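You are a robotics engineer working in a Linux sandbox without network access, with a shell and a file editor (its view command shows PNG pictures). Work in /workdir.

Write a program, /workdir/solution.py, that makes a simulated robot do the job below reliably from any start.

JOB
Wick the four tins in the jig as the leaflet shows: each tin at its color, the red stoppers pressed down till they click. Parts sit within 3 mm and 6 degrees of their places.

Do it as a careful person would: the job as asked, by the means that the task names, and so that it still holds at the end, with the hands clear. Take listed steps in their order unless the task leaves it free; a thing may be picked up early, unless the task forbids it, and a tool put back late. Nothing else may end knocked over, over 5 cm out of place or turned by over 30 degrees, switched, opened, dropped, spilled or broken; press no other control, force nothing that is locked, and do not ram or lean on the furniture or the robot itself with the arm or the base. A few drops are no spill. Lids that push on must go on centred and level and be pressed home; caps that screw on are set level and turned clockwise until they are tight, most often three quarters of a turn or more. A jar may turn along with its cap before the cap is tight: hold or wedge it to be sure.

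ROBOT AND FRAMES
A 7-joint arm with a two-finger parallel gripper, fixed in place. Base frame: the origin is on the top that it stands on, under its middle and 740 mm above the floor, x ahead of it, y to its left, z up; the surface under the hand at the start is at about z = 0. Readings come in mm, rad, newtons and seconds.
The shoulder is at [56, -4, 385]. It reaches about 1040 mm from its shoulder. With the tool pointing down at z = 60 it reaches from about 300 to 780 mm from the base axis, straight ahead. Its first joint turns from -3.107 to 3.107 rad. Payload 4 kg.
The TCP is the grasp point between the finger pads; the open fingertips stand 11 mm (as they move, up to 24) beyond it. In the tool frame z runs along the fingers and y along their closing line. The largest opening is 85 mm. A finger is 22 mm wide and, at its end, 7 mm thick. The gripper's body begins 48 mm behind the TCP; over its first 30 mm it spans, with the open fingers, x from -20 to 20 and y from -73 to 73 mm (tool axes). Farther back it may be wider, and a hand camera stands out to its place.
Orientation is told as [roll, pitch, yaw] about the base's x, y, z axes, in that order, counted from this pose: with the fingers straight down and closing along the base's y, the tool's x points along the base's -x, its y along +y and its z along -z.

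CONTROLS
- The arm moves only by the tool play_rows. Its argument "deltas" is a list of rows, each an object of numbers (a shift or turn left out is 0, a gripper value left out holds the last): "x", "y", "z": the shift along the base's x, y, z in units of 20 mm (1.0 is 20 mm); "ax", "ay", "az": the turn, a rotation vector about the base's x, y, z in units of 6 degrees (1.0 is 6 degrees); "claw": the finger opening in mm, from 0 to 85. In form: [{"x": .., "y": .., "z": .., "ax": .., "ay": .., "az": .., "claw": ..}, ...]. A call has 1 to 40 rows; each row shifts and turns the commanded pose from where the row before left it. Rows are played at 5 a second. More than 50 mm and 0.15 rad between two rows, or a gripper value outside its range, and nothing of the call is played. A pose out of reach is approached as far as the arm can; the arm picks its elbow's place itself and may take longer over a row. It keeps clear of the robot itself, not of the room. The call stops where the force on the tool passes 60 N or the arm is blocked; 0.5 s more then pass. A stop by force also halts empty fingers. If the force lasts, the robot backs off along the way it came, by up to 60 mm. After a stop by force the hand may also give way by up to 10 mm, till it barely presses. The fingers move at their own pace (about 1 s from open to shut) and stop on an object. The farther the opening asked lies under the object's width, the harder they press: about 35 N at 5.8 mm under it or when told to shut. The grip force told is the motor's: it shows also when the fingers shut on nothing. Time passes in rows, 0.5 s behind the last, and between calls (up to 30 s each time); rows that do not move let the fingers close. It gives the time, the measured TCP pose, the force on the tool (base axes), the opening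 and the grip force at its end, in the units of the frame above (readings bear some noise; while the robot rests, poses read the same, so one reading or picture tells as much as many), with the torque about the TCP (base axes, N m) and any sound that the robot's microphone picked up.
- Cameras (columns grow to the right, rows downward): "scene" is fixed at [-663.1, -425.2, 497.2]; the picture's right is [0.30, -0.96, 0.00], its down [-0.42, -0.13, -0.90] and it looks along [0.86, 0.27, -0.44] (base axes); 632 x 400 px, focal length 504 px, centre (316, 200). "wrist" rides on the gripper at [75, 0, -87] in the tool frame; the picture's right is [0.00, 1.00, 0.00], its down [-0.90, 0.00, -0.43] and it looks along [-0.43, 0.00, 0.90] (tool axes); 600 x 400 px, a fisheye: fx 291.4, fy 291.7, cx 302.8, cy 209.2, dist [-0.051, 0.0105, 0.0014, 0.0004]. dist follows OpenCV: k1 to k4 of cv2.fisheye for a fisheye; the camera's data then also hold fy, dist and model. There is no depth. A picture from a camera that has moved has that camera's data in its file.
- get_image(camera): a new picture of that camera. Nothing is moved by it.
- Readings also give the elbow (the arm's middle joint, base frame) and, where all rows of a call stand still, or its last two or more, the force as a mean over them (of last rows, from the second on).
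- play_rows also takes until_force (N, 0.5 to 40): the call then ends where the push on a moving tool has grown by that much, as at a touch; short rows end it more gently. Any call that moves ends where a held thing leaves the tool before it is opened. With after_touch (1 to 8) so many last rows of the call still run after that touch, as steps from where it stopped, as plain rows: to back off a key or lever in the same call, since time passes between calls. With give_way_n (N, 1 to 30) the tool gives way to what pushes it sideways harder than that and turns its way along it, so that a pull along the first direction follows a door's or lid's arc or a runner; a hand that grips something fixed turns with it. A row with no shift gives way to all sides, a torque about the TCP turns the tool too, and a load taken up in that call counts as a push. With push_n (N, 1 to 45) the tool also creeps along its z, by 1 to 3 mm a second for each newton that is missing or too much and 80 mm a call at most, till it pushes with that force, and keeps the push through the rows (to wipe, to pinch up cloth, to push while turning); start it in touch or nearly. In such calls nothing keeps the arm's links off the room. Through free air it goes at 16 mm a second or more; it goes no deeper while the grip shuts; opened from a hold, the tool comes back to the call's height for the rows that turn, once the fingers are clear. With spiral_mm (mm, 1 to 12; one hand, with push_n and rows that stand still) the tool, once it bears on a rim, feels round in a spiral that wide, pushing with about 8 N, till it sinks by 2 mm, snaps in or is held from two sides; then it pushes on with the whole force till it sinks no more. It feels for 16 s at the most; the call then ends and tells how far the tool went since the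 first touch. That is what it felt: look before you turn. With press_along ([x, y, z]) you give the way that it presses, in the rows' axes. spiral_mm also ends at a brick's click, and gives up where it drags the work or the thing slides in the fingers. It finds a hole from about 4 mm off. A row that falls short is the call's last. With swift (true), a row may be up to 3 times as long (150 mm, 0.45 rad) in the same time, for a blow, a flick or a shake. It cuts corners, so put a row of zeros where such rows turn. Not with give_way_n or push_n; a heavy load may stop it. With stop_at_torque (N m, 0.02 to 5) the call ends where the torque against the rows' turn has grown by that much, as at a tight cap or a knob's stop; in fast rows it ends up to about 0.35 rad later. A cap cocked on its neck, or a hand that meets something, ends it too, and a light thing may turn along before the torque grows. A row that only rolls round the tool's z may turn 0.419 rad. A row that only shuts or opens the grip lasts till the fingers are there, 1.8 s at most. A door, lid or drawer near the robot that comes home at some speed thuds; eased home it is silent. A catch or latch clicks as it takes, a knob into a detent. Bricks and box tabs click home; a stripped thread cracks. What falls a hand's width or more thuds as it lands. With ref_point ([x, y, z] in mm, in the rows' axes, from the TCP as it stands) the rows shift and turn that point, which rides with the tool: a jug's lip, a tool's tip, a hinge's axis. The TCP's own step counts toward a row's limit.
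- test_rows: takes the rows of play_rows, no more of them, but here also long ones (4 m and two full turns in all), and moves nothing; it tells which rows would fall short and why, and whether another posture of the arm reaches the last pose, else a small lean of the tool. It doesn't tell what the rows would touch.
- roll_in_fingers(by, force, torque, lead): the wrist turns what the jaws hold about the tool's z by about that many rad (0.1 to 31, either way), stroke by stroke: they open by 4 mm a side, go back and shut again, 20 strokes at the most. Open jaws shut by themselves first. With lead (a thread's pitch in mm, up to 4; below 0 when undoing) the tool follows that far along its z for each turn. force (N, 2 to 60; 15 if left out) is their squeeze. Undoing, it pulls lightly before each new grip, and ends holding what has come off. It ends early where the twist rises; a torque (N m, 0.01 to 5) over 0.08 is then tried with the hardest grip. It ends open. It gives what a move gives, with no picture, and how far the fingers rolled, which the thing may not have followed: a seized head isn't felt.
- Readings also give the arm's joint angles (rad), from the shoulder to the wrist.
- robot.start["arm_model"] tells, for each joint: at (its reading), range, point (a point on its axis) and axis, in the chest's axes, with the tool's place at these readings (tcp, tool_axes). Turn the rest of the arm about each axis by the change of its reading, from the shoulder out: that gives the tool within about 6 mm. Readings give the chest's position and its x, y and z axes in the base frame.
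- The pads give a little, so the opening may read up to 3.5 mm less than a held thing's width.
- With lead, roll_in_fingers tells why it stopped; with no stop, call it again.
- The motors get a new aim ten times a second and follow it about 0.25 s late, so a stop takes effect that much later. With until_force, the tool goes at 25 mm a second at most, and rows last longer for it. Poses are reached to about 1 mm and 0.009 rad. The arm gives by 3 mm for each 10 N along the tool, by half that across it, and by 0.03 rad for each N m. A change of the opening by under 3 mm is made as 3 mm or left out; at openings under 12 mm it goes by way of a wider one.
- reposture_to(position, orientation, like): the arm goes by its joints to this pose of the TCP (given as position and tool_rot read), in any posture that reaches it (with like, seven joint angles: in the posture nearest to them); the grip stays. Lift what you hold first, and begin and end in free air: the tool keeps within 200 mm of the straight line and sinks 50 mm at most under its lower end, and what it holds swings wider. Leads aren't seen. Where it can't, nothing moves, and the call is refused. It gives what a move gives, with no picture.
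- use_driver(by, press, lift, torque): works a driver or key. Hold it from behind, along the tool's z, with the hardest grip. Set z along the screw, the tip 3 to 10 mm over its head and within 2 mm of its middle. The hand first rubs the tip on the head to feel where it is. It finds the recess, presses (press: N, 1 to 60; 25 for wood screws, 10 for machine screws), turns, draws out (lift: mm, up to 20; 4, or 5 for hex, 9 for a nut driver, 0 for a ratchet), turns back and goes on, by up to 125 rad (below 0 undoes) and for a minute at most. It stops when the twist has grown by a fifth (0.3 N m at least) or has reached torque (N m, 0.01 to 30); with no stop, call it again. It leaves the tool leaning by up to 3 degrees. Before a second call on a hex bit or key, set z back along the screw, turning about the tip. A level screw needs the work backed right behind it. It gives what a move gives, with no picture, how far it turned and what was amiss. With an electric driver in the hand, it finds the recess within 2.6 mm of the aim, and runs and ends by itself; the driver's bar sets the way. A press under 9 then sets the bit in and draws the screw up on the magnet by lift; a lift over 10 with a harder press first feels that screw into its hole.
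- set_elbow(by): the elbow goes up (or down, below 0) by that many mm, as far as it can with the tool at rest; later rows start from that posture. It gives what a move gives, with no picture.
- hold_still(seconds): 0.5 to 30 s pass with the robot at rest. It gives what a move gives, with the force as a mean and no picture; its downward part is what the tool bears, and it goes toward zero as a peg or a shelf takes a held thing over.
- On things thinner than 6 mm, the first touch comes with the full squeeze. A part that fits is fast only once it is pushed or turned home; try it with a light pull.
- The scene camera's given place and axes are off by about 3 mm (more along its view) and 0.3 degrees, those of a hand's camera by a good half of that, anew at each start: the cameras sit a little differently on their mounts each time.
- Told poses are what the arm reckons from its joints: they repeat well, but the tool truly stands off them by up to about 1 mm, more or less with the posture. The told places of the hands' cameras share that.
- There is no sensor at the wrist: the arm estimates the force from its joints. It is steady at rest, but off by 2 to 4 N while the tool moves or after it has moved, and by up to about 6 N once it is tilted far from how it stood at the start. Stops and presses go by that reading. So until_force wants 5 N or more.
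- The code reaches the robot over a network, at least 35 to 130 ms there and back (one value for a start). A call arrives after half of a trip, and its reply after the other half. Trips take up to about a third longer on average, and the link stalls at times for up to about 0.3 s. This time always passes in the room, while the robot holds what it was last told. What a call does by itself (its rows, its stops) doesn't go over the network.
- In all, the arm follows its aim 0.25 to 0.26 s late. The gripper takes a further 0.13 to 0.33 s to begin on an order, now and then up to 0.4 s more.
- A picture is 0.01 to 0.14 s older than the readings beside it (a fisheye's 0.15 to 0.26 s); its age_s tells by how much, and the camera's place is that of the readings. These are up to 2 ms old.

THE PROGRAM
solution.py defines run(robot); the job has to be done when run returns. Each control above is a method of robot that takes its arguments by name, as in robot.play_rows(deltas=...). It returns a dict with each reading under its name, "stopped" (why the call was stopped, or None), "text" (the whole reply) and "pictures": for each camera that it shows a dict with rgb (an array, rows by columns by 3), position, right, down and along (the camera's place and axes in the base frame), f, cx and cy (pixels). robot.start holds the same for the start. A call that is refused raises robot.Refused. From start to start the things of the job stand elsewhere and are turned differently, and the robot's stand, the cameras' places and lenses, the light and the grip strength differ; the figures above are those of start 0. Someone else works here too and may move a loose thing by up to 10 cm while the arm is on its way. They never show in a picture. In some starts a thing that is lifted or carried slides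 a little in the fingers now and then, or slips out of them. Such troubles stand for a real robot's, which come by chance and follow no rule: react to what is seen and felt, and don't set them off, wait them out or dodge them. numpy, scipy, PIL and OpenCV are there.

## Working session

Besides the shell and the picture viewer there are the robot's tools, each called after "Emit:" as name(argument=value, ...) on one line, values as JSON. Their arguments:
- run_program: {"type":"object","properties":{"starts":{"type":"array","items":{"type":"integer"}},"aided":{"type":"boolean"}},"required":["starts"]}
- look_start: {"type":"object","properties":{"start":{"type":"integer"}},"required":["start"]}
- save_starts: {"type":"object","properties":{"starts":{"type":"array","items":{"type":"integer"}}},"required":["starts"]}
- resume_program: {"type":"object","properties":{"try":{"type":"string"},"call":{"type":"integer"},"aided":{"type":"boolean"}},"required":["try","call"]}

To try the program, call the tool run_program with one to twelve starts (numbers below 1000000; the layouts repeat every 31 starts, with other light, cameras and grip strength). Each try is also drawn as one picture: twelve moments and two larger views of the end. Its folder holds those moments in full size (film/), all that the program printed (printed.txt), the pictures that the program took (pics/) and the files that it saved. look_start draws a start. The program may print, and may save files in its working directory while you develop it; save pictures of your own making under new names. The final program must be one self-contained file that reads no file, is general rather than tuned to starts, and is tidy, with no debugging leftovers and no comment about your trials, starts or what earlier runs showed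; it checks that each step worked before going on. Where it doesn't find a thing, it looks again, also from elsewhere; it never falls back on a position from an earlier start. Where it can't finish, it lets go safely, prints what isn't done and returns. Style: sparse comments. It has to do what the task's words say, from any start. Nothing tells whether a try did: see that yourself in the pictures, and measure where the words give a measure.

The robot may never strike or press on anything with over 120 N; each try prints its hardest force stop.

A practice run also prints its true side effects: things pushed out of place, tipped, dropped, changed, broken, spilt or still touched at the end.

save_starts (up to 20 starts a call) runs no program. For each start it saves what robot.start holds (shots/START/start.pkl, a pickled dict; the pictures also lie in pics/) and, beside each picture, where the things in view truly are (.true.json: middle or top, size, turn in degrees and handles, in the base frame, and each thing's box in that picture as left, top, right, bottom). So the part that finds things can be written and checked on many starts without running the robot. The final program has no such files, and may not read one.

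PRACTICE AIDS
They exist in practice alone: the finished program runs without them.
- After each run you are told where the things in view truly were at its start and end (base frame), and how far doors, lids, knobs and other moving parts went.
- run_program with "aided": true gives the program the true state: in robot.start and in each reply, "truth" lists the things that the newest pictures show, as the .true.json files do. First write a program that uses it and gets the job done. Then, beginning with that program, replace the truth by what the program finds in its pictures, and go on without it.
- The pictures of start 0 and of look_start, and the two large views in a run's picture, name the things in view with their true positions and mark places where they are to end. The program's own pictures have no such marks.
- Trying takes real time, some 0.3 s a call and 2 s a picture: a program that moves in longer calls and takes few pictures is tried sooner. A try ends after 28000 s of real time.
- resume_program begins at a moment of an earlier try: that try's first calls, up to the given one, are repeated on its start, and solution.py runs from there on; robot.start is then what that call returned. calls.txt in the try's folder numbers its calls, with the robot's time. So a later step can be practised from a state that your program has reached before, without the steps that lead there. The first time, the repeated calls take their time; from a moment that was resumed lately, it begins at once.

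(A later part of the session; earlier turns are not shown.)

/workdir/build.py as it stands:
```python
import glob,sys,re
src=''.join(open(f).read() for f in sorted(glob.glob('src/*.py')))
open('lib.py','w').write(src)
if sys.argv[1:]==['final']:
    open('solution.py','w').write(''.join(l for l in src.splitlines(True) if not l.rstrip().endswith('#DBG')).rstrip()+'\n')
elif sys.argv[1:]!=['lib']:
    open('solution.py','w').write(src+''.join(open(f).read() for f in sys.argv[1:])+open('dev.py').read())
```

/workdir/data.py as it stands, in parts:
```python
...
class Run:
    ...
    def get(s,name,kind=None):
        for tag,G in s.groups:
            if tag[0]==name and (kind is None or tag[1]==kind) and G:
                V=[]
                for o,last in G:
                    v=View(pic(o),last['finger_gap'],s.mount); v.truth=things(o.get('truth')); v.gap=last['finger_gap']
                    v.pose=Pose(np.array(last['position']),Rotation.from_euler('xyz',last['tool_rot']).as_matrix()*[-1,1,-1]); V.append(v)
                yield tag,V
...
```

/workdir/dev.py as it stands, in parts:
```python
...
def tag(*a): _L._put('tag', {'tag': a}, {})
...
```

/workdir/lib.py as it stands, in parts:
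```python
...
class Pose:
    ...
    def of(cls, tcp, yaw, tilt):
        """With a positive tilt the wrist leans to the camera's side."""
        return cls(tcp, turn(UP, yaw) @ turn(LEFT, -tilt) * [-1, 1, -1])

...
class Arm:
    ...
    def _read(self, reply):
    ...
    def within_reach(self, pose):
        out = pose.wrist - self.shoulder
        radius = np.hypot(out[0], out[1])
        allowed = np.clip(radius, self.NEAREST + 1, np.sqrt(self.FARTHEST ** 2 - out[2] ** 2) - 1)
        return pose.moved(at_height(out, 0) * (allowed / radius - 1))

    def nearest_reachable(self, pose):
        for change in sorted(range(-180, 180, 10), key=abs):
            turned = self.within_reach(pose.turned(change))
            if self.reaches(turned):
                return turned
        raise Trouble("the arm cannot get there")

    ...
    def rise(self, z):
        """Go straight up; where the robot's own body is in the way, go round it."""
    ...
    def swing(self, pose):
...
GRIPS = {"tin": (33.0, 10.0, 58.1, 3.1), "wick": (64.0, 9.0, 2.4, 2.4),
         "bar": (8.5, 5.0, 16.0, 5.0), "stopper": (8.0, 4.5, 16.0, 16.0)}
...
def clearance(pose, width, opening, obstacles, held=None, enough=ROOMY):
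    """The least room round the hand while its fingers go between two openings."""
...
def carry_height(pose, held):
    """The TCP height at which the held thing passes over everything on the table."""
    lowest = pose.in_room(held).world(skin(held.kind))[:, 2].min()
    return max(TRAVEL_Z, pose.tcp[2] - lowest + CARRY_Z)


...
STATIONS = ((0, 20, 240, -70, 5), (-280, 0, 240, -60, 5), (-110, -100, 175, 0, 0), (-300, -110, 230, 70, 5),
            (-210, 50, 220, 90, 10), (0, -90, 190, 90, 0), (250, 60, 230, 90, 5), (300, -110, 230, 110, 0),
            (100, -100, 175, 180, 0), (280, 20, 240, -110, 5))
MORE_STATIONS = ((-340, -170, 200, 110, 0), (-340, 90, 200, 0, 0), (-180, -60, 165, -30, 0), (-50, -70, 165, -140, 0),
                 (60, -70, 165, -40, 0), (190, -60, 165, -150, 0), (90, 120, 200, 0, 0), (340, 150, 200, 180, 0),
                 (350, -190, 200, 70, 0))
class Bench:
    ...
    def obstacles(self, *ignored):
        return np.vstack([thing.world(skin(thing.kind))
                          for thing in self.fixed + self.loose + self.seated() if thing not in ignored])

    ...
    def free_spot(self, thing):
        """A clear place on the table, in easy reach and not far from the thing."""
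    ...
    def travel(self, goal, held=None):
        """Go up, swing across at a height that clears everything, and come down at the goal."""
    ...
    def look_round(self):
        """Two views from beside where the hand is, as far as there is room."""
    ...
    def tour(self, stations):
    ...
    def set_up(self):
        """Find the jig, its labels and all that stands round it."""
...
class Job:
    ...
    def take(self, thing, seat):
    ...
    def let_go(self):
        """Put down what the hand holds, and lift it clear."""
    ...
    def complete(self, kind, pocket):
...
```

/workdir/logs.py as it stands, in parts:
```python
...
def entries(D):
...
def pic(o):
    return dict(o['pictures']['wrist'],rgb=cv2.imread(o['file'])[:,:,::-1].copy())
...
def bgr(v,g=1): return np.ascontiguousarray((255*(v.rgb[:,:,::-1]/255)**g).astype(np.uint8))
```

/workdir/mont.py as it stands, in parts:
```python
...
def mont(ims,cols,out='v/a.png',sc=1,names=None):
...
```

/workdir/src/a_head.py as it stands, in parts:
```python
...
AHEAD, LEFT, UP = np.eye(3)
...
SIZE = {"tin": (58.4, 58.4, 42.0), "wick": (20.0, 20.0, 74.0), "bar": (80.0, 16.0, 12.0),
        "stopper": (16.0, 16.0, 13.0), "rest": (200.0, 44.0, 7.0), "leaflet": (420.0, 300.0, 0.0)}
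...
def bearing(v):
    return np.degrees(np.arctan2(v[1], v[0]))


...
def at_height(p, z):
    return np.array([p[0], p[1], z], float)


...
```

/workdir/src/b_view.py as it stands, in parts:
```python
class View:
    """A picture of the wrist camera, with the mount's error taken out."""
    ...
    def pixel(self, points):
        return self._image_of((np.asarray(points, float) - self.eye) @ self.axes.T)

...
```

```bash
cd /workdir && cat src/i_bench.py src/j_job.py dev.py
```

```text
# Where the hand looks from, in the jig's frame: x, y, height, heading and tilt.
STATIONS = ((0, 20, 240, -70, 5), (-280, 0, 240, -60, 5), (-110, -100, 175, 0, 0), (-300, -110, 230, 70, 5),
            (-210, 50, 220, 90, 10), (0, -90, 190, 90, 0), (250, 60, 230, 90, 5), (300, -110, 230, 110, 0),
            (100, -100, 175, 180, 0), (280, 20, 240, -110, 5))
MORE_STATIONS = ((-340, -170, 200, 110, 0), (-340, 90, 200, 0, 0), (-180, -60, 165, -30, 0), (-50, -70, 165, -140, 0),
                 (60, -70, 165, -40, 0), (190, -60, 165, -150, 0), (90, 120, 200, 0, 0), (340, 150, 200, 180, 0),
                 (350, -190, 200, 70, 0))


class Bench:
    """What stands where on the table, and how the hand gets round it."""

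    def __init__(self, arm):
        self.arm = arm
        self.jig = None
        self.colours = []
        self.fixed = [Thing("stand", np.zeros(3))]
        self.loose = []
        self.stacks = [{} for _ in POCKET_X]

    def seated(self):
        return [thing for stack in self.stacks for thing in stack.values()]

    def obstacles(self, *ignored):
        return np.vstack([thing.world(skin(thing.kind))
                          for thing in self.fixed + self.loose + self.seated() if thing not in ignored])

    def seat(self, kind, pocket):
        return Thing(kind, self.jig.world([POCKET_X[pocket], 0, SEAT_Z[kind]]), turn(UP, self.jig.yaw + 90),
                     self.colours[pocket] if kind == "tin" else "")

    def parts_for(self, seat):
        return [thing for thing in self.loose if (thing.kind, thing.colour) == (seat.kind, seat.colour)]

    def part_at(self, seat):
        near = (thing for thing in self.parts_for(seat) if np.linalg.norm(thing.foot - seat.foot) < 9 and thing.lean < 15)
        return next(near, None)

    def free_spot(self, thing):
        """A clear place on the table, in easy reach and not far from the thing."""
        spots = self.jig.world(sheet((-380, 380), (-170, 180), 0, 15))
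        room = cKDTree(self.obstacles(thing)[:, :2]).query(spots[:, :2])[0]
        radius = np.linalg.norm((spots - self.arm.shoulder)[:, :2], axis=1)
        merit = (np.minimum(room, 85) - np.maximum(abs(radius - 470) - 150, 0)
                 - 0.02 * np.linalg.norm(spots - thing.foot, axis=1))
        return Thing("spot", spots[merit.argmax()])

    def travel(self, goal, held=None):
        """Go up, swing across at a height that clears everything, and come down at the goal."""
        arm, obstacles, ways = self.arm, self.obstacles(), []
        if apart(arm.aim.tcp, goal.tcp) > 15 or np.linalg.norm(arm.aim.axes - goal.axes) > 0.22:
            least = max(carry_height(pose, held) for pose in (arm.aim, goal)) if held else TRAVEL_Z
            for z in np.arange(least, least + 241, 30):
                ends = [arm.within_reach(pose.at_height(max(z, pose.tcp[2]))) for pose in (arm.aim, goal)]
                first, last = map(arm.joints, ends)
                path = np.linspace(first, last, int(abs(last - first).max() / 4) + 3)
                room = [clearance(arm.pose_at(joints), arm.gap, arm.gap, obstacles, held, 22) for joints in path]
                ways.append((min(room), z, ends[1]))
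                if min(room) > max(6, min(room[0], room[-1]) - 3):
                    break
            _, z, end = max(ways, key=lambda way: round(way[0]))
            if _ < 10: print('  way', [round(w[0]) for w in ways]) #DBG
            arm.rise(z)
            arm.swing(end)
        if np.linalg.norm(arm.aim.tcp - goal.tcp) + 100 * np.linalg.norm(arm.aim.axes - goal.axes) > 0.2:
            arm.move(goal)

    def look_from(self, pose):
        self.travel(self.arm.nearest_reachable(pose))
        return self.arm.look()

    def look_round(self):
        """Two views from beside where the hand is, as far as there is room."""
        arm, middle, obstacles, views = self.arm, self.arm.aim, self.obstacles(), []
        for side, up in ((-45, 0), (45, 0), (0, 0), (0, 40)):
            pose = arm.within_reach(middle.moved(side * middle.axes[:, 1] + up * UP))
            if len(views) < 2 and (not side or clearance(pose, arm.gap, arm.gap, obstacles, enough=15) > 12):
                arm.move(pose)
                views.append(arm.look())
        arm.move(middle)
        return views

    def search_jig(self):
        self.jig = find_jig(self.arm.look())
        for radius, side in itertools.product((330, 450), (35, 0, -40, 70, -80)):
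            if self.jig:
                return
            place = at_height(self.arm.shoulder + turn(UP, side)[:, 0] * radius, 300)
            with suppress(Trouble):
                self.arm.rise(300)
                self.jig = find_jig(self.look_from(Pose.of(place, side + 25, -8)))
        if not self.jig:
            raise Trouble("the jig was not found")

    def tour(self, stations):
        self.arm.rise(TRAVEL_Z)
        poses = [self.arm.nearest_reachable(Pose.of(self.jig.world([x, y, z]), self.jig.yaw + heading, tilt))
                 for x, y, z, heading, tilt in stations]
        poses.sort(key=lambda pose: self.arm.joints(pose)[6], reverse=bool(self.arm.last_joint > 0))
        obstacles, views = self.obstacles(), []
        for pose in poses:
            if clearance(pose, 85, 85, obstacles) < ROOMY: print('  skip station', clearance(pose, 85, 85, obstacles).round()) #DBG
            if clearance(pose, 85, 85, obstacles) >= ROOMY:
                with suppress(Trouble):
                    self.travel(pose)
                    self.arm.set_claw(85)
                    views.append(self.arm.look())
        if len(views) < 3:
            raise Trouble("the table could not be looked over")
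        return views

    def set_up(self):
        """Find the jig, its labels and all that stands round it."""
        self.search_jig()
        stand = self.fixed[0]
        self.fixed = [stand, leaflet_at(self.jig, -60), leaflet_at(self.jig, 60)]
        views = self.tour(STATIONS)
        self.jig, self.arm.mount, error = calibrate(views, self.jig)
        if error > 0.8:
            raise Trouble("the jig could not be measured")
        self.fixed = [stand, self.jig]
        scan = Scan(views, self.jig, self.fixed)
        self.fixed += [scan.leaflet(), *scan.find("rest", 1)]
        self.colours = [TIN_COLOURS[k] for k in linear_sum_assignment(label_costs(views, self.jig))[1]]
        self.survey(views)

    def survey(self, views=None):
        """Find the parts that are not yet seated; where some do not show, look from elsewhere too."""
        views = views or self.tour(STATIONS)
        if not self.take_stock(views):
            self.take_stock(views + self.tour(MORE_STATIONS), thorough=True)

    def take_stock(self, views, thorough=False):
        seats = [self.seat(kind, pocket) for kind in ("tin", "stopper", "bar", "wick")
                 for pocket, stack in enumerate(self.stacks) if kind not in stack]
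        scan = Scan(views, self.jig, self.fixed + self.seated(), seats)
        wanted = Counter((seat.kind, seat.colour) for seat in seats)
        self.loose = [thing for (kind, colour), count in wanted.items()
                      for thing in scan.find(kind, count, colour, thorough)]
        print('  stock', len(self.loose), '/', wanted.total(), 'min %.2f' % min([t.score for t in self.loose] + [1]), *['%s%s l%d' % (t.kind, t.foot.round(), t.lean) for t in self.loose if t.lean > 5 or t.foot[2] > 8]) #DBG
        return len(self.loose) == wanted.total()


# Heights over a seat: from which a part is felt down, at which it has caught, and at which it can be shifted.
HOVER = {"tin": 22.0, "wick": 48.0, "bar": 52.0, "stopper": 40.0}
CAUGHT = {"tin": 3.2, "wick": 7.0, "bar": 7.0, "stopper": 7.0}
FREE = {"tin": 16.0, "wick": 5.0, "bar": 2.0, "stopper": 2.0}
LOOK_Z = 125.0
TRIES = 6


class Job:
    def __init__(self, robot):
        self.arm = Arm(robot)
        self.bench = Bench(self.arm)
        self.grip = None

    def round_seat(self, seat, *ignored):
        stack = [thing for thing in self.bench.seated() if apart(thing.foot, seat.foot) < 10]
        return self.bench.obstacles(*stack, *ignored)

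    def plan(self, thing, seat):
        return plan_grip(self.arm, thing, seat, self.round_seat(thing, thing), self.round_seat(seat, thing))

    def hover(self, thing, seat):
        grip = self.plan(thing, seat)
        if not grip:
            raise Trouble(f"there is no way to grip the {thing.kind}")
        self.arm.set_claw(grip.opening)
        self.bench.travel(grip.pose.at_height(max(LOOK_Z, grip.pose.tcp[2] + 40)))
        return grip

    def check_grip(self):
        if not max(1.0, self.grip.width - 4.5) < self.arm.gap < self.grip.width + 2.5:
            raise Trouble(f"the {self.grip.held.kind} is not in the fingers")

    def take(self, thing, seat):
        arm = self.arm
        self.hover(thing, seat)
        tag('pre', thing.kind) #DBG
        seen = locate(thing, self.bench.look_round(), 10)
        note('pre', seen, thing) #DBG
        if seen.score < LIKELY:
            raise Trouble(f"the {thing.kind} is no longer where it was")
        thing.foot, thing.axes = at_height(seen.foot, 0 if seen.foot[2] < 2 else seen.foot[2]), seen.axes
        grip = self.hover(thing, seat)
        arm.move(grip.pose, step=5, until_force=12)
        tag('at', thing.kind) #DBG
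        view = arm.look()
        seen = refine(search(thing, [view], 5), [view], [AHEAD, LEFT])
        note('at', seen, thing) #DBG
        if seen.score < 0.25 or apart(seen.foot, thing.foot) > 4:
            raise Trouble(f"the {thing.kind} is no longer where it was")
        arm.set_claw(grip.width - GRIPS[thing.kind][3])
        grip.held.foot += (seen.foot - thing.foot) @ grip.pose.axes * [0.5, 0, 0.5]
        self.grip = grip
        self.check_grip()
        self.bench.loose.remove(thing)

    def measure_held(self):
        """Look at the held thing, and allow for how it has slid or turned in the fingers."""
        tag('over', self.grip.held.kind) #DBG
        views, pose = [self.arm.look()], self.arm.pose
        self.check_grip()
        thing, (x, y, z) = pose.in_room(self.grip.held), pose.axes.T
        slides = np.arange(-9, 9.1, 0.75)
        scores = Match(thing, views)(thing.foot + np.outer(slides, z), thing.axes) - 0.008 * abs(slides)
        spins = [0.4 * y] * (thing.kind in ("tin", "bar")) + [UP] * (self.grip.width > 70)
        seen = refine(replace(thing, foot=thing.foot + slides[scores.argmax()] * z), views, [x / 4, 0.4 * y, z], spins)
        note('over', seen, thing) #DBG
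        if apart(seen.foot, thing.foot) > 6 or seen.score < 0.2:
            raise Trouble(f"the {thing.kind} has slid in the fingers")
        moved = np.linalg.norm(seen.foot - thing.foot) > 3.5 or np.linalg.norm(seen.axes - thing.axes) > 0.06
        if moved or thing.kind == "tin":
            self.grip.held = pose.in_hand(seen)

    def feel_down(self, pose, below=7.0):
        """Go down till the held thing rests; gives how far over the pose that is."""
        self.arm.follow(pose.moved(-below * UP), step=2.5, until_force=6)
        self.check_grip()
        return self.arm.pose.tcp[2] - pose.tcp[2]

    def insert(self, pose):
        """Feel the held thing into its seat; where it catches, try a little to each side."""
        arm = self.arm
        for shift in (*np.zeros((2, 3)), *(1.2 * circle(4)), *(2.5 * circle(6))):
            goal = pose.moved(turn(UP, pose.yaw) @ shift)
            arm.move(goal.at_height(arm.aim.tcp[2]))
            height = self.feel_down(goal)
            if abs(height) > 2: print('  %s dz %.1f' % (self.grip.held.kind, height), shift[:2].round(1), 'tilt %d' % pose.tilt) #DBG
            if height < CAUGHT[self.grip.held.kind]:
                return
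            arm.move(arm.aim.moved(4 * UP))
        raise Trouble(f"the {self.grip.held.kind} does not go into its seat")

    def release(self):
        self.arm.set_claw(release_opening(self.grip.width))
        self.grip = None
        self.arm.rise(LOOK_Z + 5)

    def carry(self, seat):
        held = self.grip.held
        pose, _ = plan_setting(self.arm, held, self.grip.width, seat, self.round_seat(seat), self.arm.last_joint)
        if not pose:
            raise Trouble(f"there is no way to set the {held.kind} down")
        self.bench.travel(pose.moved(HOVER[held.kind] * UP), held)

    def put_aside(self):
        """Stand the held thing on a clear part of the table."""
        spot = self.bench.free_spot(self.arm.pose.in_room(self.grip.held))
        self.carry(spot)
        self.feel_down(pose_to_set(self.grip.held, spot, self.arm.aim.yaw), below=12)
        thing = self.arm.pose.in_room(self.grip.held)
        self.release()
        self.bench.loose.append(replace(thing, foot=at_height(thing.foot, 0), axes=turn(UP, thing.yaw)))
        return self.bench.loose[-1]

    def clicked(self):
        return any(word in sound for sound in self.arm.sounds for word in ("snap", "click"))

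    def click_home(self, seat):
        """Press the stopper down, first in the grip and then with the fingertips, till it clicks."""
        arm = self.arm
        if not self.clicked():
            arm.press(21)
        if not self.clicked():
            top = Pose(seat.world(UP * SIZE["stopper"][2]), arm.aim.axes)
            top = top.moved(-top.axes @ [11 * np.clip(top.tilt / 8, -1, 1), 0, tip_depth(7)])
            arm.set_claw(release_opening(self.grip.width))
            arm.move(top.moved(4 * UP))
            arm.set_claw(7)
            arm.move(top.moved(0.5 * UP))
            arm.press(48)
            arm.move(top.moved(5 * UP))
            print('  top press', self.clicked(), 'tilt %d' % top.tilt) #DBG

    def choose(self, seat):
        """The part that is easiest to bring to the seat, moved into easy reach first if need be."""
        parts = self.bench.parts_for(seat)
        grips = {thing: grip for thing in parts if (grip := self.plan(thing, seat))}
        if grips:
            return min(grips, key=lambda thing: grips[thing].cost)
        for thing in parts:
            if self.plan(thing, self.bench.free_spot(thing)):
                print('  staging') #DBG
                self.take(thing, self.bench.free_spot(thing))
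                return self.put_aside()
        raise Trouble(f"no {seat.kind} was found within reach")

    def clear_seat(self, seat):
        for thing in list(self.bench.loose):
            if np.linalg.norm((thing.world(skin(thing.kind)) - seat.foot)[:, :2], axis=1).min() < POCKET_R + 4:
                self.take(thing, self.bench.free_spot(thing))
                self.put_aside()

    def fit(self, seat, wick, thing=None):
        """Bring a part to its seat, or right the one that is there, and see how it sits."""
        aim = replace(seat, foot=at_height((seat.foot + wick.foot) / 2, seat.foot[2])) if wick else seat
        if thing:
            print('  righting', thing.kind, (thing.foot - seat.foot).round(1), round(thing.lean), round(wrap(thing.yaw - seat.yaw, 180))) #DBG
            self.take(thing, aim)
            self.arm.move(self.arm.aim.moved(FREE[seat.kind] * UP))
        else:
            self.clear_seat(seat)
            self.take(self.choose(seat), aim)
            self.carry(aim)
        self.measure_held()
        self.insert(pose_to_set(self.grip.held, aim, self.arm.aim.yaw))
        if seat.kind == "stopper":
            self.click_home(aim)
        self.release()
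        tag('post', seat.kind, int(np.argmin(abs(self.bench.jig.local(seat.foot)[0] - POCKET_X)))) #DBG
        seen = inspect(seat, self.bench.look_round())
        note('post', seen, seat) #DBG
        if seen.score < LIKELY:
            raise Trouble(f"the {seat.kind} is not at its seat")
        self.bench.loose.append(seen)

    def let_go(self):
        """Put down what the hand holds, and lift it clear."""
        arm = self.arm
        if self.grip:
            with suppress(Trouble):
                self.check_grip()
                self.put_aside()
        if self.grip:
            with suppress(Trouble):
                self.check_grip()
                self.feel_down(arm.aim.at_height(20))
            self.release()
        arm.rise(TRAVEL_Z)

    def complete(self, kind, pocket):
        bench, stack, seat = self.bench, self.bench.stacks[pocket], self.bench.seat(kind, pocket)
        self.arm.sounds.clear()
        for tries_left in range(TRIES, -1, -1):
            thing = bench.part_at(seat)
            if thing and sits_well(thing, seat) and (kind != "stopper" or self.clicked()):
                bench.loose.remove(thing)
                stack[kind] = thing
                return
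            try:
                if tries_left:
                    self.fit(seat, stack.get("wick"), thing)
            except Trouble as trouble:
                print(f"At the {bench.colours[pocket]} tin: {trouble}; looking again.")
                self.let_go()
                tag('tour') #DBG
                bench.survey()

    def work(self):
        tag('tour') #DBG
        self.bench.set_up()
        tag('cal', self.bench.jig.foot, self.bench.jig.yaw, self.arm.mount) #DBG
        for step, kind in enumerate(SEAT_Z):
            for pocket, stack in enumerate(self.bench.stacks):
                if len(stack) == step:
                    self.complete(kind, pocket)


def run(robot):
    job = Job(robot)
    try:
        job.work()
    except Trouble as trouble:
        print(f"Stopped: {trouble}")
    with suppress(Trouble):
        job.let_go()
    missing = [f"{kind} at pocket {pocket + 1}" for kind in SEAT_Z
               for pocket, stack in enumerate(job.bench.stacks) if kind not in stack]
    print("Not done: " + ", ".join(missing) if missing else "All four tins are wicked.")


import pickle as _pk
class _Log:
    def __init__(s, robot):
        s._r = robot; s.start = robot.start; s.Refused = robot.Refused; s.n = 0
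        s._f = open('log.pkl', 'wb'); s._put('start', {}, robot.start)
    def _put(s, name, k, o):
        o = dict(o); o['pictures'] = {c: {a: b for a, b in p.items() if a != 'rgb'} for c, p in o.get('pictures', {}).items()}
        _pk.dump((name, k, o), s._f); s._f.flush()
        if o.get('truth') is not None: s.truth = o['truth']
    def __getattr__(s, name):
        if name == 'truth': return None
        def f(**k):
            o = getattr(s._r, name)(**k); s.n += 1; s._put(name, k, o); return o
        return f
def tag(*a): _L._put('tag', {'tag': a}, {})
def note(what, seen, ref):
    _L._put('note', dict(what=what, kind=seen.kind, foot=seen.foot, axes=seen.axes, score=seen.score, ref=ref.foot.copy(), ref_axes=ref.axes.copy()), {})
    d = apart(seen.foot, ref.foot)
    if d > 2.2 or seen.score < (.3 if what == 'over' else .4): print('  %s %s d%.1f s%.2f' % (what, seen.kind, d, seen.score))
_run = run
def run(robot):
    global _L
    _L = _Log(robot)
    _run(_L)
```

```bash
cd /workdir && cat data.py x_scan.py x_trace.py x_over.py x_plan.py logs.py mont.py; ls runs; du -sh runs; df -h /workdir
```

```text
from logs import *; from lib import *
RUNS=['009_start1','009_start5']+['011_start%d'%s for s in (0,2,3,4,7,8,10,12,17,22)]
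def thing_of(t):
    k=t['name'].split()[-1]
    if k not in SIZE or k=='leaflet': return None
    th=Thing(k,np.array([*t['centre'][:2],t['centre'][2]-np.ceil(SIZE[k][2]/2)]),turn(UP,t['yaw']),t['name'].split()[0] if k=='tin' else ''); th.t=t; return th
def things(truth): return [t for t in map(thing_of,truth or []) if t]
class Run:
    def __init__(s,D):
        s.D=D; s.E=E=entries('runs/'+D); s.start=E[0][2]; s.groups=[]; s.Refused=KeyError
        for n,k,o in E:
            if 'finger_gap' in o: last=o
            if n=='tag':
                if k['tag'][0]=='cal': s.jig=jig_at(*k['tag'][1][:2],k['tag'][2]); s.mount=k['tag'][3]
                s.groups.append((k['tag'],[]))
            elif 'file' in o and s.groups: s.groups[-1][1].append((o,last))
    def get(s,name,kind=None):
        for tag,G in s.groups:
            if tag[0]==name and (kind is None or tag[1]==kind) and G:
                V=[]
                for o,last in G:
                    v=View(pic(o),last['finger_gap'],s.mount); v.truth=things(o.get('truth')); v.gap=last['finger_gap']
                    v.pose=Pose(np.array(last['position']),Rotation.from_euler('xyz',last['tool_rot']).as_matrix()*[-1,1,-1]); V.append(v)
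                yield tag,V
    def tour(s):
        V=next(s.get('tour'))[1]
        return V,list({tuple(t.foot):t for v in V for t in v.truth}.values())
from data import *; import time,sys,pickle
cal=pickle.load(open('cal007.pkl','rb'))
def load(D):
    if D.startswith('007'):
        V=views('runs/'+D)[-11:]; j,m=cal[int(D.split('start')[1])]
        for v in V: v.remount(m)
        return V,list({tuple(t.foot):t for v in V for t in things(v.truth)}.values()),j
    r=Run(D); return *r.tour(),r.jig
if __name__=='__main__':
  for D in sys.argv[1:] or RUNS:
    V,T,jig=load(D); t0=time.time(); S=Scan(V,jig,[jig,Thing('stand',np.zeros(3))])
    S.known.append(S.leaflet()); F=S.find('rest',1)
    for c in TIN_COLOURS: F+=S.find('tin',1,c)
    for k in ('stopper','bar','wick'): F+=S.find(k,4)
    o=D+' '+''.join(TIN_COLOURS[k][0] for k in linear_sum_assignment(label_costs(V,jig))[1])
    for k in ('rest',*GRIPS):
        f=[x for x in F if x.kind==k]; e=[min([np.linalg.norm(np.array(t.t['centre'])-x.middle) for t in T if t.kind==k and t.colour==x.colour]+[99]) for x in f]
        o+=' | %s %d %.2f/%.2f e%.1f'%(k[0],len(f),min([x.score for x in f]+[1]),max([x.score for x in getattr(S,'bad',[]) if x.kind==k and S.is_free(x)]+[0]),max(e+[0]))
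    print(o,round(time.time()-t0),[(x.foot.round(),x.lean.round(),x.middle.round()) for x in F if x.lean>5],[t.t for t in T if t.t['tilt']>5])
import sys; from logs import *
from lib import *
D=sys.argv[1]; E=entries('runs/'+D)
if len(sys.argv)==2:
    print(' '.join('%d:%s'%(i,''.join(str(x)[:4] for x in a['tag'][:3] if not hasattr(x,'shape'))) for i,(n,a,o) in enumerate(E) if n=='tag' and a['tag'][0] in('pre','over','tour'))); sys.exit()
lo,hi=int(sys.argv[2]),int(sys.argv[3]); pos=(0,0)
for i,(n,a,o) in enumerate(E):
    if 'position' in o: pos=o['position']
    if not lo<=i<=hi or n=='hold_still': continue
    if n=='tag': print(i,a['tag'])
    elif n=='note': print(i,'note',a['what'],a['foot'].round(1),round(bearing(a['axes'][:,0]),1),'ref',a['ref'].round(1),round(bearing(a['ref_axes'][:,0]),1),round(a['score'],2))
    elif n=='get_image': print('   ',o['file'].split('/')[-1][:4],[(t['name'][-4:],[int(x) for x in t['centre']],int(t['yaw']),t['tilt']) for t in o.get('truth') or [] if apart(t['centre'],pos)<60])
    else: print(i,n[:4],len(a.get('deltas',[])),a.get('until_force',''),a.get('deltas',[{}])[0].get('claw',''),o['position'],np.degrees(o['tool_rot']).round(0),o['contact_force'],o['finger_gap'],o.get('heard',''),(o['stopped'] or '')[:40])
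from data import *; import sys; from mont import mont
ims=[];names=[]; what=sys.argv[1]; thr=float(sys.argv[2])
for D in sys.argv[3:]:
    E=entries('runs/'+D); mount=[a['tag'][3] for n,a,o in E if n=='tag' and a['tag'][0]=='cal'][0]
    for i,(n,a,o) in enumerate(E):
        if 'finger_gap' in o: last=o
        if 'file' in o: P=o
        if n=='note' and a['what']==what and apart(a['foot'],a['ref'])>thr:
            v=View(pic(P),last['finger_gap'],mount); f=Thing(a['kind'],a['foot'],a['axes']); g=Thing(a['kind'],a['ref'],a['ref_axes']); c=v.pixel(g.middle)
            im=cv2.resize(cv2.getRectSubPix(bgr(v,.7),(201,201),tuple(map(float,c))),None,fx=1.6,fy=1.6,interpolation=cv2.INTER_CUBIC)
            for t,col in ((g,(0,0,255)),(f,(0,255,0))):
                for p in v.pixel(t.world(outline(t,v.eye)[0])): cv2.circle(im,tuple(((p-c+100.5)*1.6).astype(int)),0,col,1)
            X=turn(UP,np.degrees(last['tool_rot'][2])); t=min([t for t in things(P.get('truth')) if t.kind==f.kind],key=lambda t:np.linalg.norm(t.middle-f.middle),default=None)
            print(D,i,f.kind,'gap',last['finger_gap'],'tilt',round(np.degrees(-last['tool_rot'][1])),'seen',((f.foot-g.foot)@X).round(1),round(wrap(f.yaw-g.yaw),1),round(a['score'],2),'true',*((((t.middle-g.middle)@X).round(1),t.t['tilt'],round(wrap(t.yaw-g.yaw,180))) if t else []))
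            ims.append(im); names.append(D[9:]+' %d'%i)
mont(ims[:12],4,names=names)
from data import *; import time,sys
for D in sys.argv[1:] or RUNS:
    r=Run(D); arm=Arm(r); jig=r.jig; P=[t for t in r.tour()[1] if t.kind in GRIPS]
    fixed=[jig,Thing('stand',np.zeros(3)),Thing('rest',jig.world([15,-115,0]),jig.axes),Thing('leaflet',jig.world([0,-207-75,130]),jig.axes@turn((1,0,0),-60))]
    done=[];out=[];t0=time.time()
    for kind in GRIPS:
        for k,th in enumerate(sorted([p for p in P if p.kind==kind],key=lambda p:list(TIN_COLOURS).index(p.colour) if kind=='tin' else -apart(p.foot,(60,0)))):
            P.remove(th); seat=Thing(kind,jig.world([POCKET_X[k],0,SEAT_Z[kind]]),turn(UP,jig.yaw+90))
            if kind=='bar':
                ob=np.vstack([o.world(skin(o.kind)) for o in fixed+P+done]); ob2=np.vstack([o.world(skin(o.kind)) for o in fixed+P+done if apart(o.foot,seat.foot)>5])
                for st in (seat,Thing('spot',np.array([350,-250,0.]))):
                    g=plan_grip(arm,th,st,ob,ob2)
                    out.append(('NONE' if g is None else 't%d y%d o%d c%.1f'%(g.pose.tilt,g.pose.yaw,g.opening,clearance(g.pose,g.width,g.opening,ob)) if g.cost>.6 else '.'))
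                    if g: break
            done.append(seat)
    print(D,round(time.time()-t0),out)
import pickle,glob,cv2,numpy as np,os
def entries(D):
    f=open(D+'/log.pkl','rb');out=[]
    while True:
        try: out.append(pickle.load(f))
        except EOFError: break
    fs=iter(sorted(glob.glob(D+'/pics/*_wrist.png'),key=lambda s:int(os.path.basename(s).split('_')[0])))
    for n,k,o in out:
        if 'wrist' in o.get('pictures',{}): o['file']=next(fs)
    return out
def pic(o):
    return dict(o['pictures']['wrist'],rgb=cv2.imread(o['file'])[:,:,::-1].copy())
def views(D,mount=np.zeros(6)):
    from lib import View
    V=[]
    for i,(n,k,o) in enumerate(entries(D)):
        if 'finger_gap' in o: last=o
        if 'file' in o:
            v=View(pic(o),last['finger_gap'],mount); v.truth=o.get('truth'); v.last=last; v.call=i; V.append(v)
    return V
def bgr(v,g=1): return np.ascontiguousarray((255*(v.rgb[:,:,::-1]/255)**g).astype(np.uint8))
import sys,cv2,numpy as np
def mont(ims,cols,out='v/a.png',sc=1,names=None):
    ims=[cv2.resize(i,None,fx=sc,fy=sc,interpolation=cv2.INTER_CUBIC if sc>1 else cv2.INTER_AREA) for i in ims]
    ims=[i if i.ndim==3 else np.dstack([i]*3) for i in ims]
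    h=max(i.shape[0] for i in ims);w=max(i.shape[1] for i in ims);rows=-(-len(ims)//cols)
    M=np.zeros((rows*h,cols*w,3),np.uint8)
    for k,i in enumerate(ims):
        M[k//cols*h:k//cols*h+i.shape[0],k%cols*w:k%cols*w+i.shape[1]]=i
        cv2.putText(M,str(names[k] if names else k),(k%cols*w+3,k//cols*h+14),0,.5,(0,255,0),1)
    cv2.imwrite(out,M)
if __name__=='__main__':
    fs=sys.argv[3:]
    mont([cv2.imread(f) for f in fs],int(sys.argv[1]),sc=float(sys.argv[2]),names=[f.split('/')[-1][:-4] for f in fs])
003_start0
004_start0
006_start0
007_start1
007_start11
007_start13
007_start17
007_start22
007_start28
007_start3
007_start5
007_start6
007_start9
008_start11
009_start1
009_start22
009_start5
010_start5
011_start0
011_start10
011_start12
011_start17
011_start2
011_start22
011_start3
011_start4
011_start7
011_start8
012_start12
012_start17
012_start2
012_start9
013_start11
013_start13
013_start14
013_start15
013_start16
013_start18
013_start19
013_start20
013_start21
013_start23
014_start20
014_start24
014_start25
014_start26
014_start27
014_start28
014_start29
014_start30
014_start6
014_start9
2.0G	runs
Filesystem      Size  Used Avail Use% Mounted on
/dev/vda        252G  3.4G   78G   5% /
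```

```bash
cd /workdir && ls runs/014_start26 runs/014_start26/film && cat runs/014_start26/printed.txt && python3 x_trace.py 014_start26 && python3 x_trace.py 014_start26 570 590; cat runs/014_start30/printed.txt
```

```text
runs/014_start26:
calls.txt
film
film.png
log.pkl
pics
printed.txt
solution.py

runs/014_start26/film:
00_0s.png
01_63s.png
02_115s.png
03_180s.png
04_280s.png
05_434s.png
06_665s.png
07_865s.png
08_1064s.png
09_1243s.png
10_1540s.png
11_1821s.png
  stock 16 / 16 min 0.50
  at tin d5.9 s0.09
At the yellow tin: the tin is no longer where it was; looking again.
  stock 15 / 15 min 0.49
  bar dz -2.2 [0. 0.] tilt 0
At the blue tin: the arm stopped (the held thing left the tool; the commanded pose is now the measured one); looking again.
  stock 4 / 4 min 0.56
  over stopper d1.1 s0.26
  stopper dz 29.4 [0. 0.] tilt 16
  stopper dz 29.3 [0. 0.] tilt 16
  stopper dz 29.2 [1.2 0. ] tilt 16
  stopper dz 29.5 [0.  1.2] tilt 16
  stopper dz 29.6 [-1.2  0. ] tilt 16
  stopper dz 29.4 [-0.  -1.2] tilt 16
  stopper dz 29.4 [2.5 0. ] tilt 16
  stopper dz 29.6 [1.3 2.2] tilt 16
  stopper dz 29.2 [-1.2  2.2] tilt 16
  stopper dz 29.4 [-2.5  0. ] tilt 16
  stopper dz 29.4 [-1.3 -2.2] tilt 16
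  stopper dz 29.5 [ 1.3 -2.2] tilt 16
At the pink tin: the stopper does not go into its seat; looking again.
  stock 2 / 2 min 0.53
  at stopper d0.3 s0.37
At the pink tin: the stopper is not in the fingers; looking again.
  stock 2 / 2 min 0.53
  at stopper d0.4 s0.36
At the pink tin: the stopper is not in the fingers; looking again.
  stock 2 / 2 min 0.54
  at stopper d0.5 s0.33
At the pink tin: the stopper is not in the fingers; looking again.
  stock 2 / 2 min 0.53
  at stopper d0.3 s0.36
At the pink tin: the stopper is not in the fingers; looking again.
  stock 2 / 2 min 0.53
  at stopper d0.2 s0.39
At the pink tin: the stopper is not in the fingers; looking again.
  stock 2 / 2 min 0.53
  at stopper d0.5 s0.36
At the teal tin: the stopper is not in the fingers; looking again.
  stock 2 / 2 min 0.53
  at stopper d0.4 s0.38
At the teal tin: the stopper is not in the fingers; looking again.
  stock 2 / 2 min 0.53
  at stopper d1.5 s0.36
At the teal tin: the stopper is not in the fingers; looking again.
  stock 2 / 2 min 0.54
  at stopper d0.3 s0.38
At the teal tin: the stopper is not in the fingers; looking again.
  stock 2 / 2 min 0.53
  at stopper d1.7 s0.36
At the teal tin: the stopper is not in the fingers; looking again.
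  stock 2 / 2 min 0.53
  at stopper d0.3 s0.37
At the teal tin: the stopper is not in the fingers; looking again.
  stock 2 / 2 min 0.54
Not done: stopper at pocket 3, stopper at pocket 4
1:tour 38:pretin 56:overtin 76:pretin 92:tour 128:pretin 147:overtin 167:pretin 186:overtin 206:pretin 225:overtin 246:prewick 265:overwick 286:prewick 304:overwick 325:prewick 343:overwick 364:prewick 382:overwick 403:prebar 422:overbar 442:prebar 461:overbar 481:prebar 500:overbar 521:prebar 540:overbar 561:prestop 580:tour 615:prestop 634:overstop 659:prestop 678:overstop 704:prestop 723:overstop 770:tour 805:prestop 824:tour 859:prestop 878:tour 913:prestop 932:tour 967:prestop 986:tour 1021:prestop 1040:tour 1075:prestop 1094:tour 1129:prestop 1148:tour 1183:prestop 1202:tour 1237:prestop 1256:tour 1291:prestop 1310:tour 1345:prestop 1364:tour
570 play 1   [405.4, -57.2, 125.1] [ -0.   0. 173.] [0.2, -0.7, -0.2] 28.8  
571 play 20 12  [404.9, -57.6, 26.7] [ -0.   0. 173.] [1.2, 1.1, -1.0] 28.8  
572 ('at', 'stopper')
    513_ [('pper', [405, -57, 7], 94, 0)]
575 note at [404.7 -57.8   0. ] 0.0 ref [405.1 -57.5   0. ] 0.0 0.68
576 play 1  0.0 [404.8, -57.6, 27.0] [ -0.   0. 173.] [1.2, 1.2, -1.0] 13.9  
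577 play 5   [404.8, -58.2, 164.7] [ -0.   0. 173.] [1.6, 0.8, -0.7] 13.9  
578 repo 0   [374.1, 26.6, 164.0] [   0.    0. -173.] [1.9, 0.0, -1.6] 0.0 thud the held thing left the tool; the comman
579 play 1  28.0 [374.7, 26.2, 164.1] [   0.    0. -174.] [2.4, 0.8, -0.6] 28.1  
580 ('tour',)
581 repo 0   [263.4, 260.4, 239.9] [ 0. -5. 20.] [0.3, 0.3, -0.4] 28.1  
582 play 1  85.0 [263.5, 260.4, 239.9] [ 0. -5. 20.] [0.4, 0.3, -0.4] 85.2  
    522_ [('wick', [283, 305, 49], -28, 0), (' bar', [284, 215, 51], -180, 0), (' tin', [283, 306, 29], 0, 0), ('wick', [284, 215, 49], 49, 0), (' tin', [283, 216, 29], -81, 0), (' bar', [283, 305, 51], 0, 0)]
585 repo 0   [263.6, 540.1, 239.8] [  0.  -5. -20.] [0.8, -0.5, 0.0] 85.2  
    525_ []
588 repo 0   [383.9, 359.9, 175.8] [  0.   0. -90.] [1.2, 2.2, -0.8] 85.2  
    528_ []
  stock 16 / 16 min 0.56
At the teal tin: no bar was found within reach; looking again.
  stock 5 / 5 min 0.64
At the teal tin: no bar was found within reach; looking again.
  stock 5 / 5 min 0.64
At the teal tin: no bar was found within reach; looking again.
  stock 5 / 5 min 0.64
At the teal tin: no bar was found within reach; looking again.
  stock 5 / 5 min 0.64
At the teal tin: no bar was found within reach; looking again.
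  stock 5 / 5 min 0.65
At the teal tin: no bar was found within reach; looking again.
  stock 5 / 5 min 0.64
  top press True tilt 0
  stopper dz 2.1 [0. 0.] tilt 12
Not done: bar at pocket 4, stopper at pocket 4
```

View /workdir/start0/pics/000_scene.png

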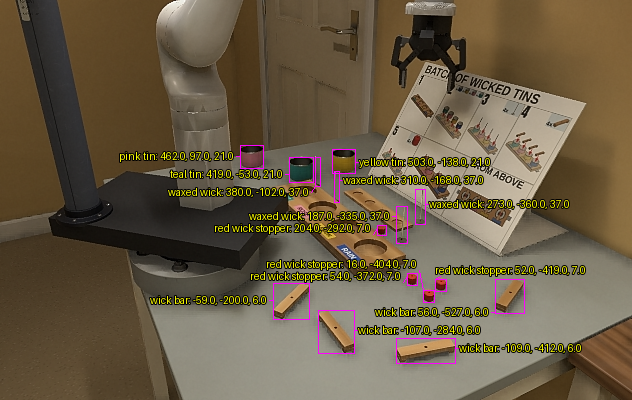

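```bash
cd /workdir && cat > x_crop.py <<'EOF'
# x_crop.py RUN kind [mintilt] [n] : crops of tilted things, nearest views first
from data import *; import sys; from mont import mont
D,kind=sys.argv[1:3]; mt=float(sys.argv[3]) if len(sys.argv)>3 else 20; n=int(sys.argv[4]) if len(sys.argv)>4 else 24
E=entries('runs/'+D); mount=[a['tag'][3] for n_,a,o in E if n_=='tag' and a['tag'][0]=='cal'][0]
out=[];seen=set()
for i,(n_,a,o) in enumerate(E):
    if 'finger_gap' in o: last=o
    if 'file' in o:
        for t in o.get('truth') or []:
            if t['name'].endswith(kind) and t.get('tilt',0)>mt:
                e=np.array(o['pictures']['wrist']['position']); d=np.linalg.norm(e-t['centre']); key=tuple(((e-t['centre'])/15).round())+(int(t['yaw']/20),)
                if key in seen: continue
                seen.add(key); out.append((d,i,o,last,t))
out.sort(key=lambda x:x[0]); ims=[];names=[]
for d,i,o,last,t in out[:n]:
    v=View(pic(o),last['finger_gap'],mount); c=v.pixel(np.array(t['centre'],float)); w=int(291/d*max(SIZE[kind])*1.2+8)
    ims.append(cv2.resize(cv2.getRectSubPix(bgr(v,.8),(2*w//2*2//2+w//2,)*2,tuple(map(float,c))),(180,180),interpolation=cv2.INTER_CUBIC)); names.append('%d d%d t%d'%(i,d,t['tilt']))
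print(out[0][4])
mont(ims,6,names=names)
EOF
python3 x_crop.py 014_start26 stopper 20 24
```

```text
{'name': 'red wick stopper', 'centre': [132.0, 312.0, 7.0], 'size': [16.0, 16.0, 13.0], 'yaw': 75.0, 'tilt': 90, 'foot_top_z': [-3.0, 18.0]}
```

View /workdir/v/a.png

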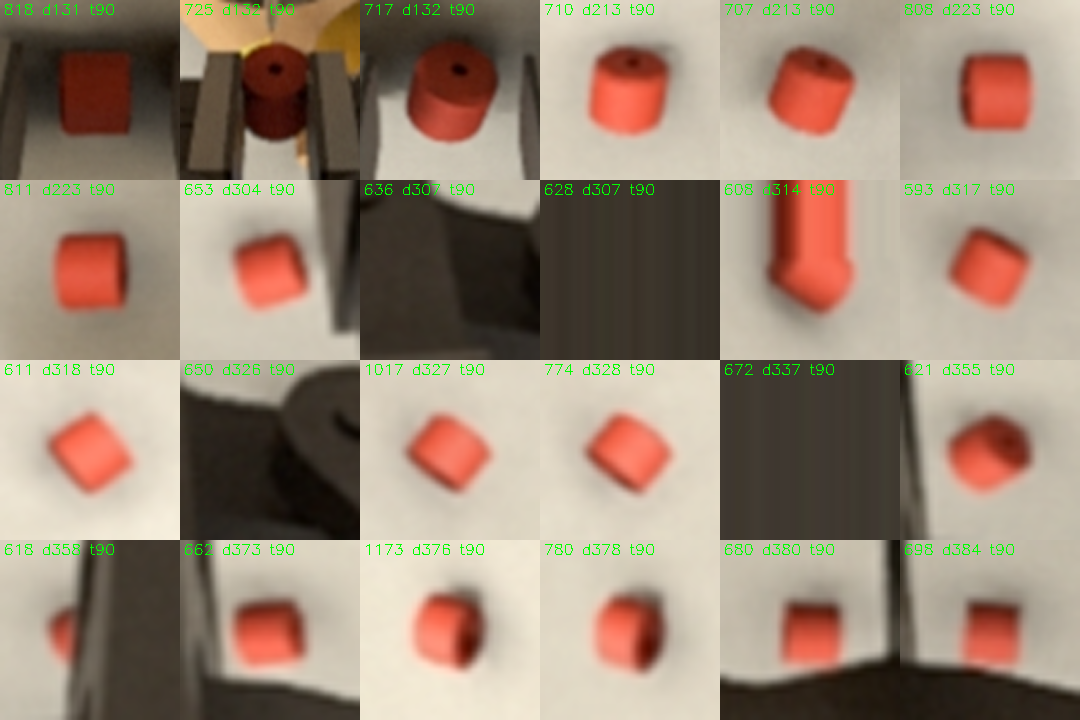

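```bash
cd /workdir && cat > t_drop.py <<'EOF'

def _work(self):
    arm, bench = self.arm, self.bench
    rng = np.random.default_rng(int(abs(arm.pose.tcp[0]) * 10))
    tag('tour'); bench.set_up(); tag('cal', bench.jig.foot, bench.jig.yaw, arm.mount)
    ps = rng.permutation(4)
    for p in ps[:2]: self.complete('tin', p)
    self.complete('wick', ps[0])
    for thing in list(bench.loose):
        seat = bench.seat(thing.kind, bench.colours.index(thing.colour) if thing.colour else rng.integers(4))
        try:
            self.take(thing, bench.free_spot(thing))
            arm.rise(carry_height(arm.aim, self.grip.held))
            goal = arm.within_reach(Pose(at_height(arm.aim.tcp + (seat.foot - arm.aim.tcp) * rng.uniform(.3, 1.1), arm.aim.tcp[2]), arm.aim.axes))
            d = goal.tcp - arm.aim.tcp; n = int(np.linalg.norm(d) / 40) + 2
            spin = arm.aim.axes[:, 1] * rng.choice([-1, 1]) * (rng.random() < .5) * min(1.3, 6 / n)
            if clearance(goal, 40, 40, bench.obstacles(), enough=60) < 45: spin *= 0; d *= .2
            rows = [dict(zip(('x', 'y', 'z', 'ax', 'ay', 'az'), np.r_[d / 20 / n, spin].tolist())) for k in range(n)]
            rows[max(0, n - 3)]['claw'] = min(85., self.grip.width + 25)
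            arm._read(arm.robot.play_rows(deltas=rows)); arm.aim = arm.pose; self.grip = None
            arm.swing(arm.nearest_reachable(Pose.of(arm.pose.tcp + 30 * UP, arm.pose.yaw, 0)))
        except Trouble as t:
            print(thing.kind, t); self.let_go()
    tag('tour')
    T = {}
    look = arm.look
    def _look():
        v = look()
        for t in _L.truth:
            if t['name'].split()[-1] in GRIPS: T[tuple(t['centre'])] = t
        return v
    arm.look = _look
    bench.tour(STATIONS); bench.tour(MORE_STATIONS); arm.look = look
    print([(t['name'][-4:], int(t['centre'][2]), t.get('tilt')) for t in sorted(T.values(), key=lambda t: t['name'][-4:])])
    for c, t in list(T.items()):
        if t.get('tilt', 0) > 8 and c[2] > 0:
            tag('close', t['name'].split()[-1], c)
            with suppress(Trouble):
                for k in (-1, 1):
                    pose = arm.nearest_reachable(Pose.of(at_height(c, 125), bearing(c - arm.shoulder) + 180 + 50 * k, 0))
                    if clearance(pose, 85, 85, bench.obstacles()) >= 8:
                        bench.travel(pose); bench.look_round()
Job.work = _work
EOF
python3 build.py t_drop.py
```

```text
(no output)
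```

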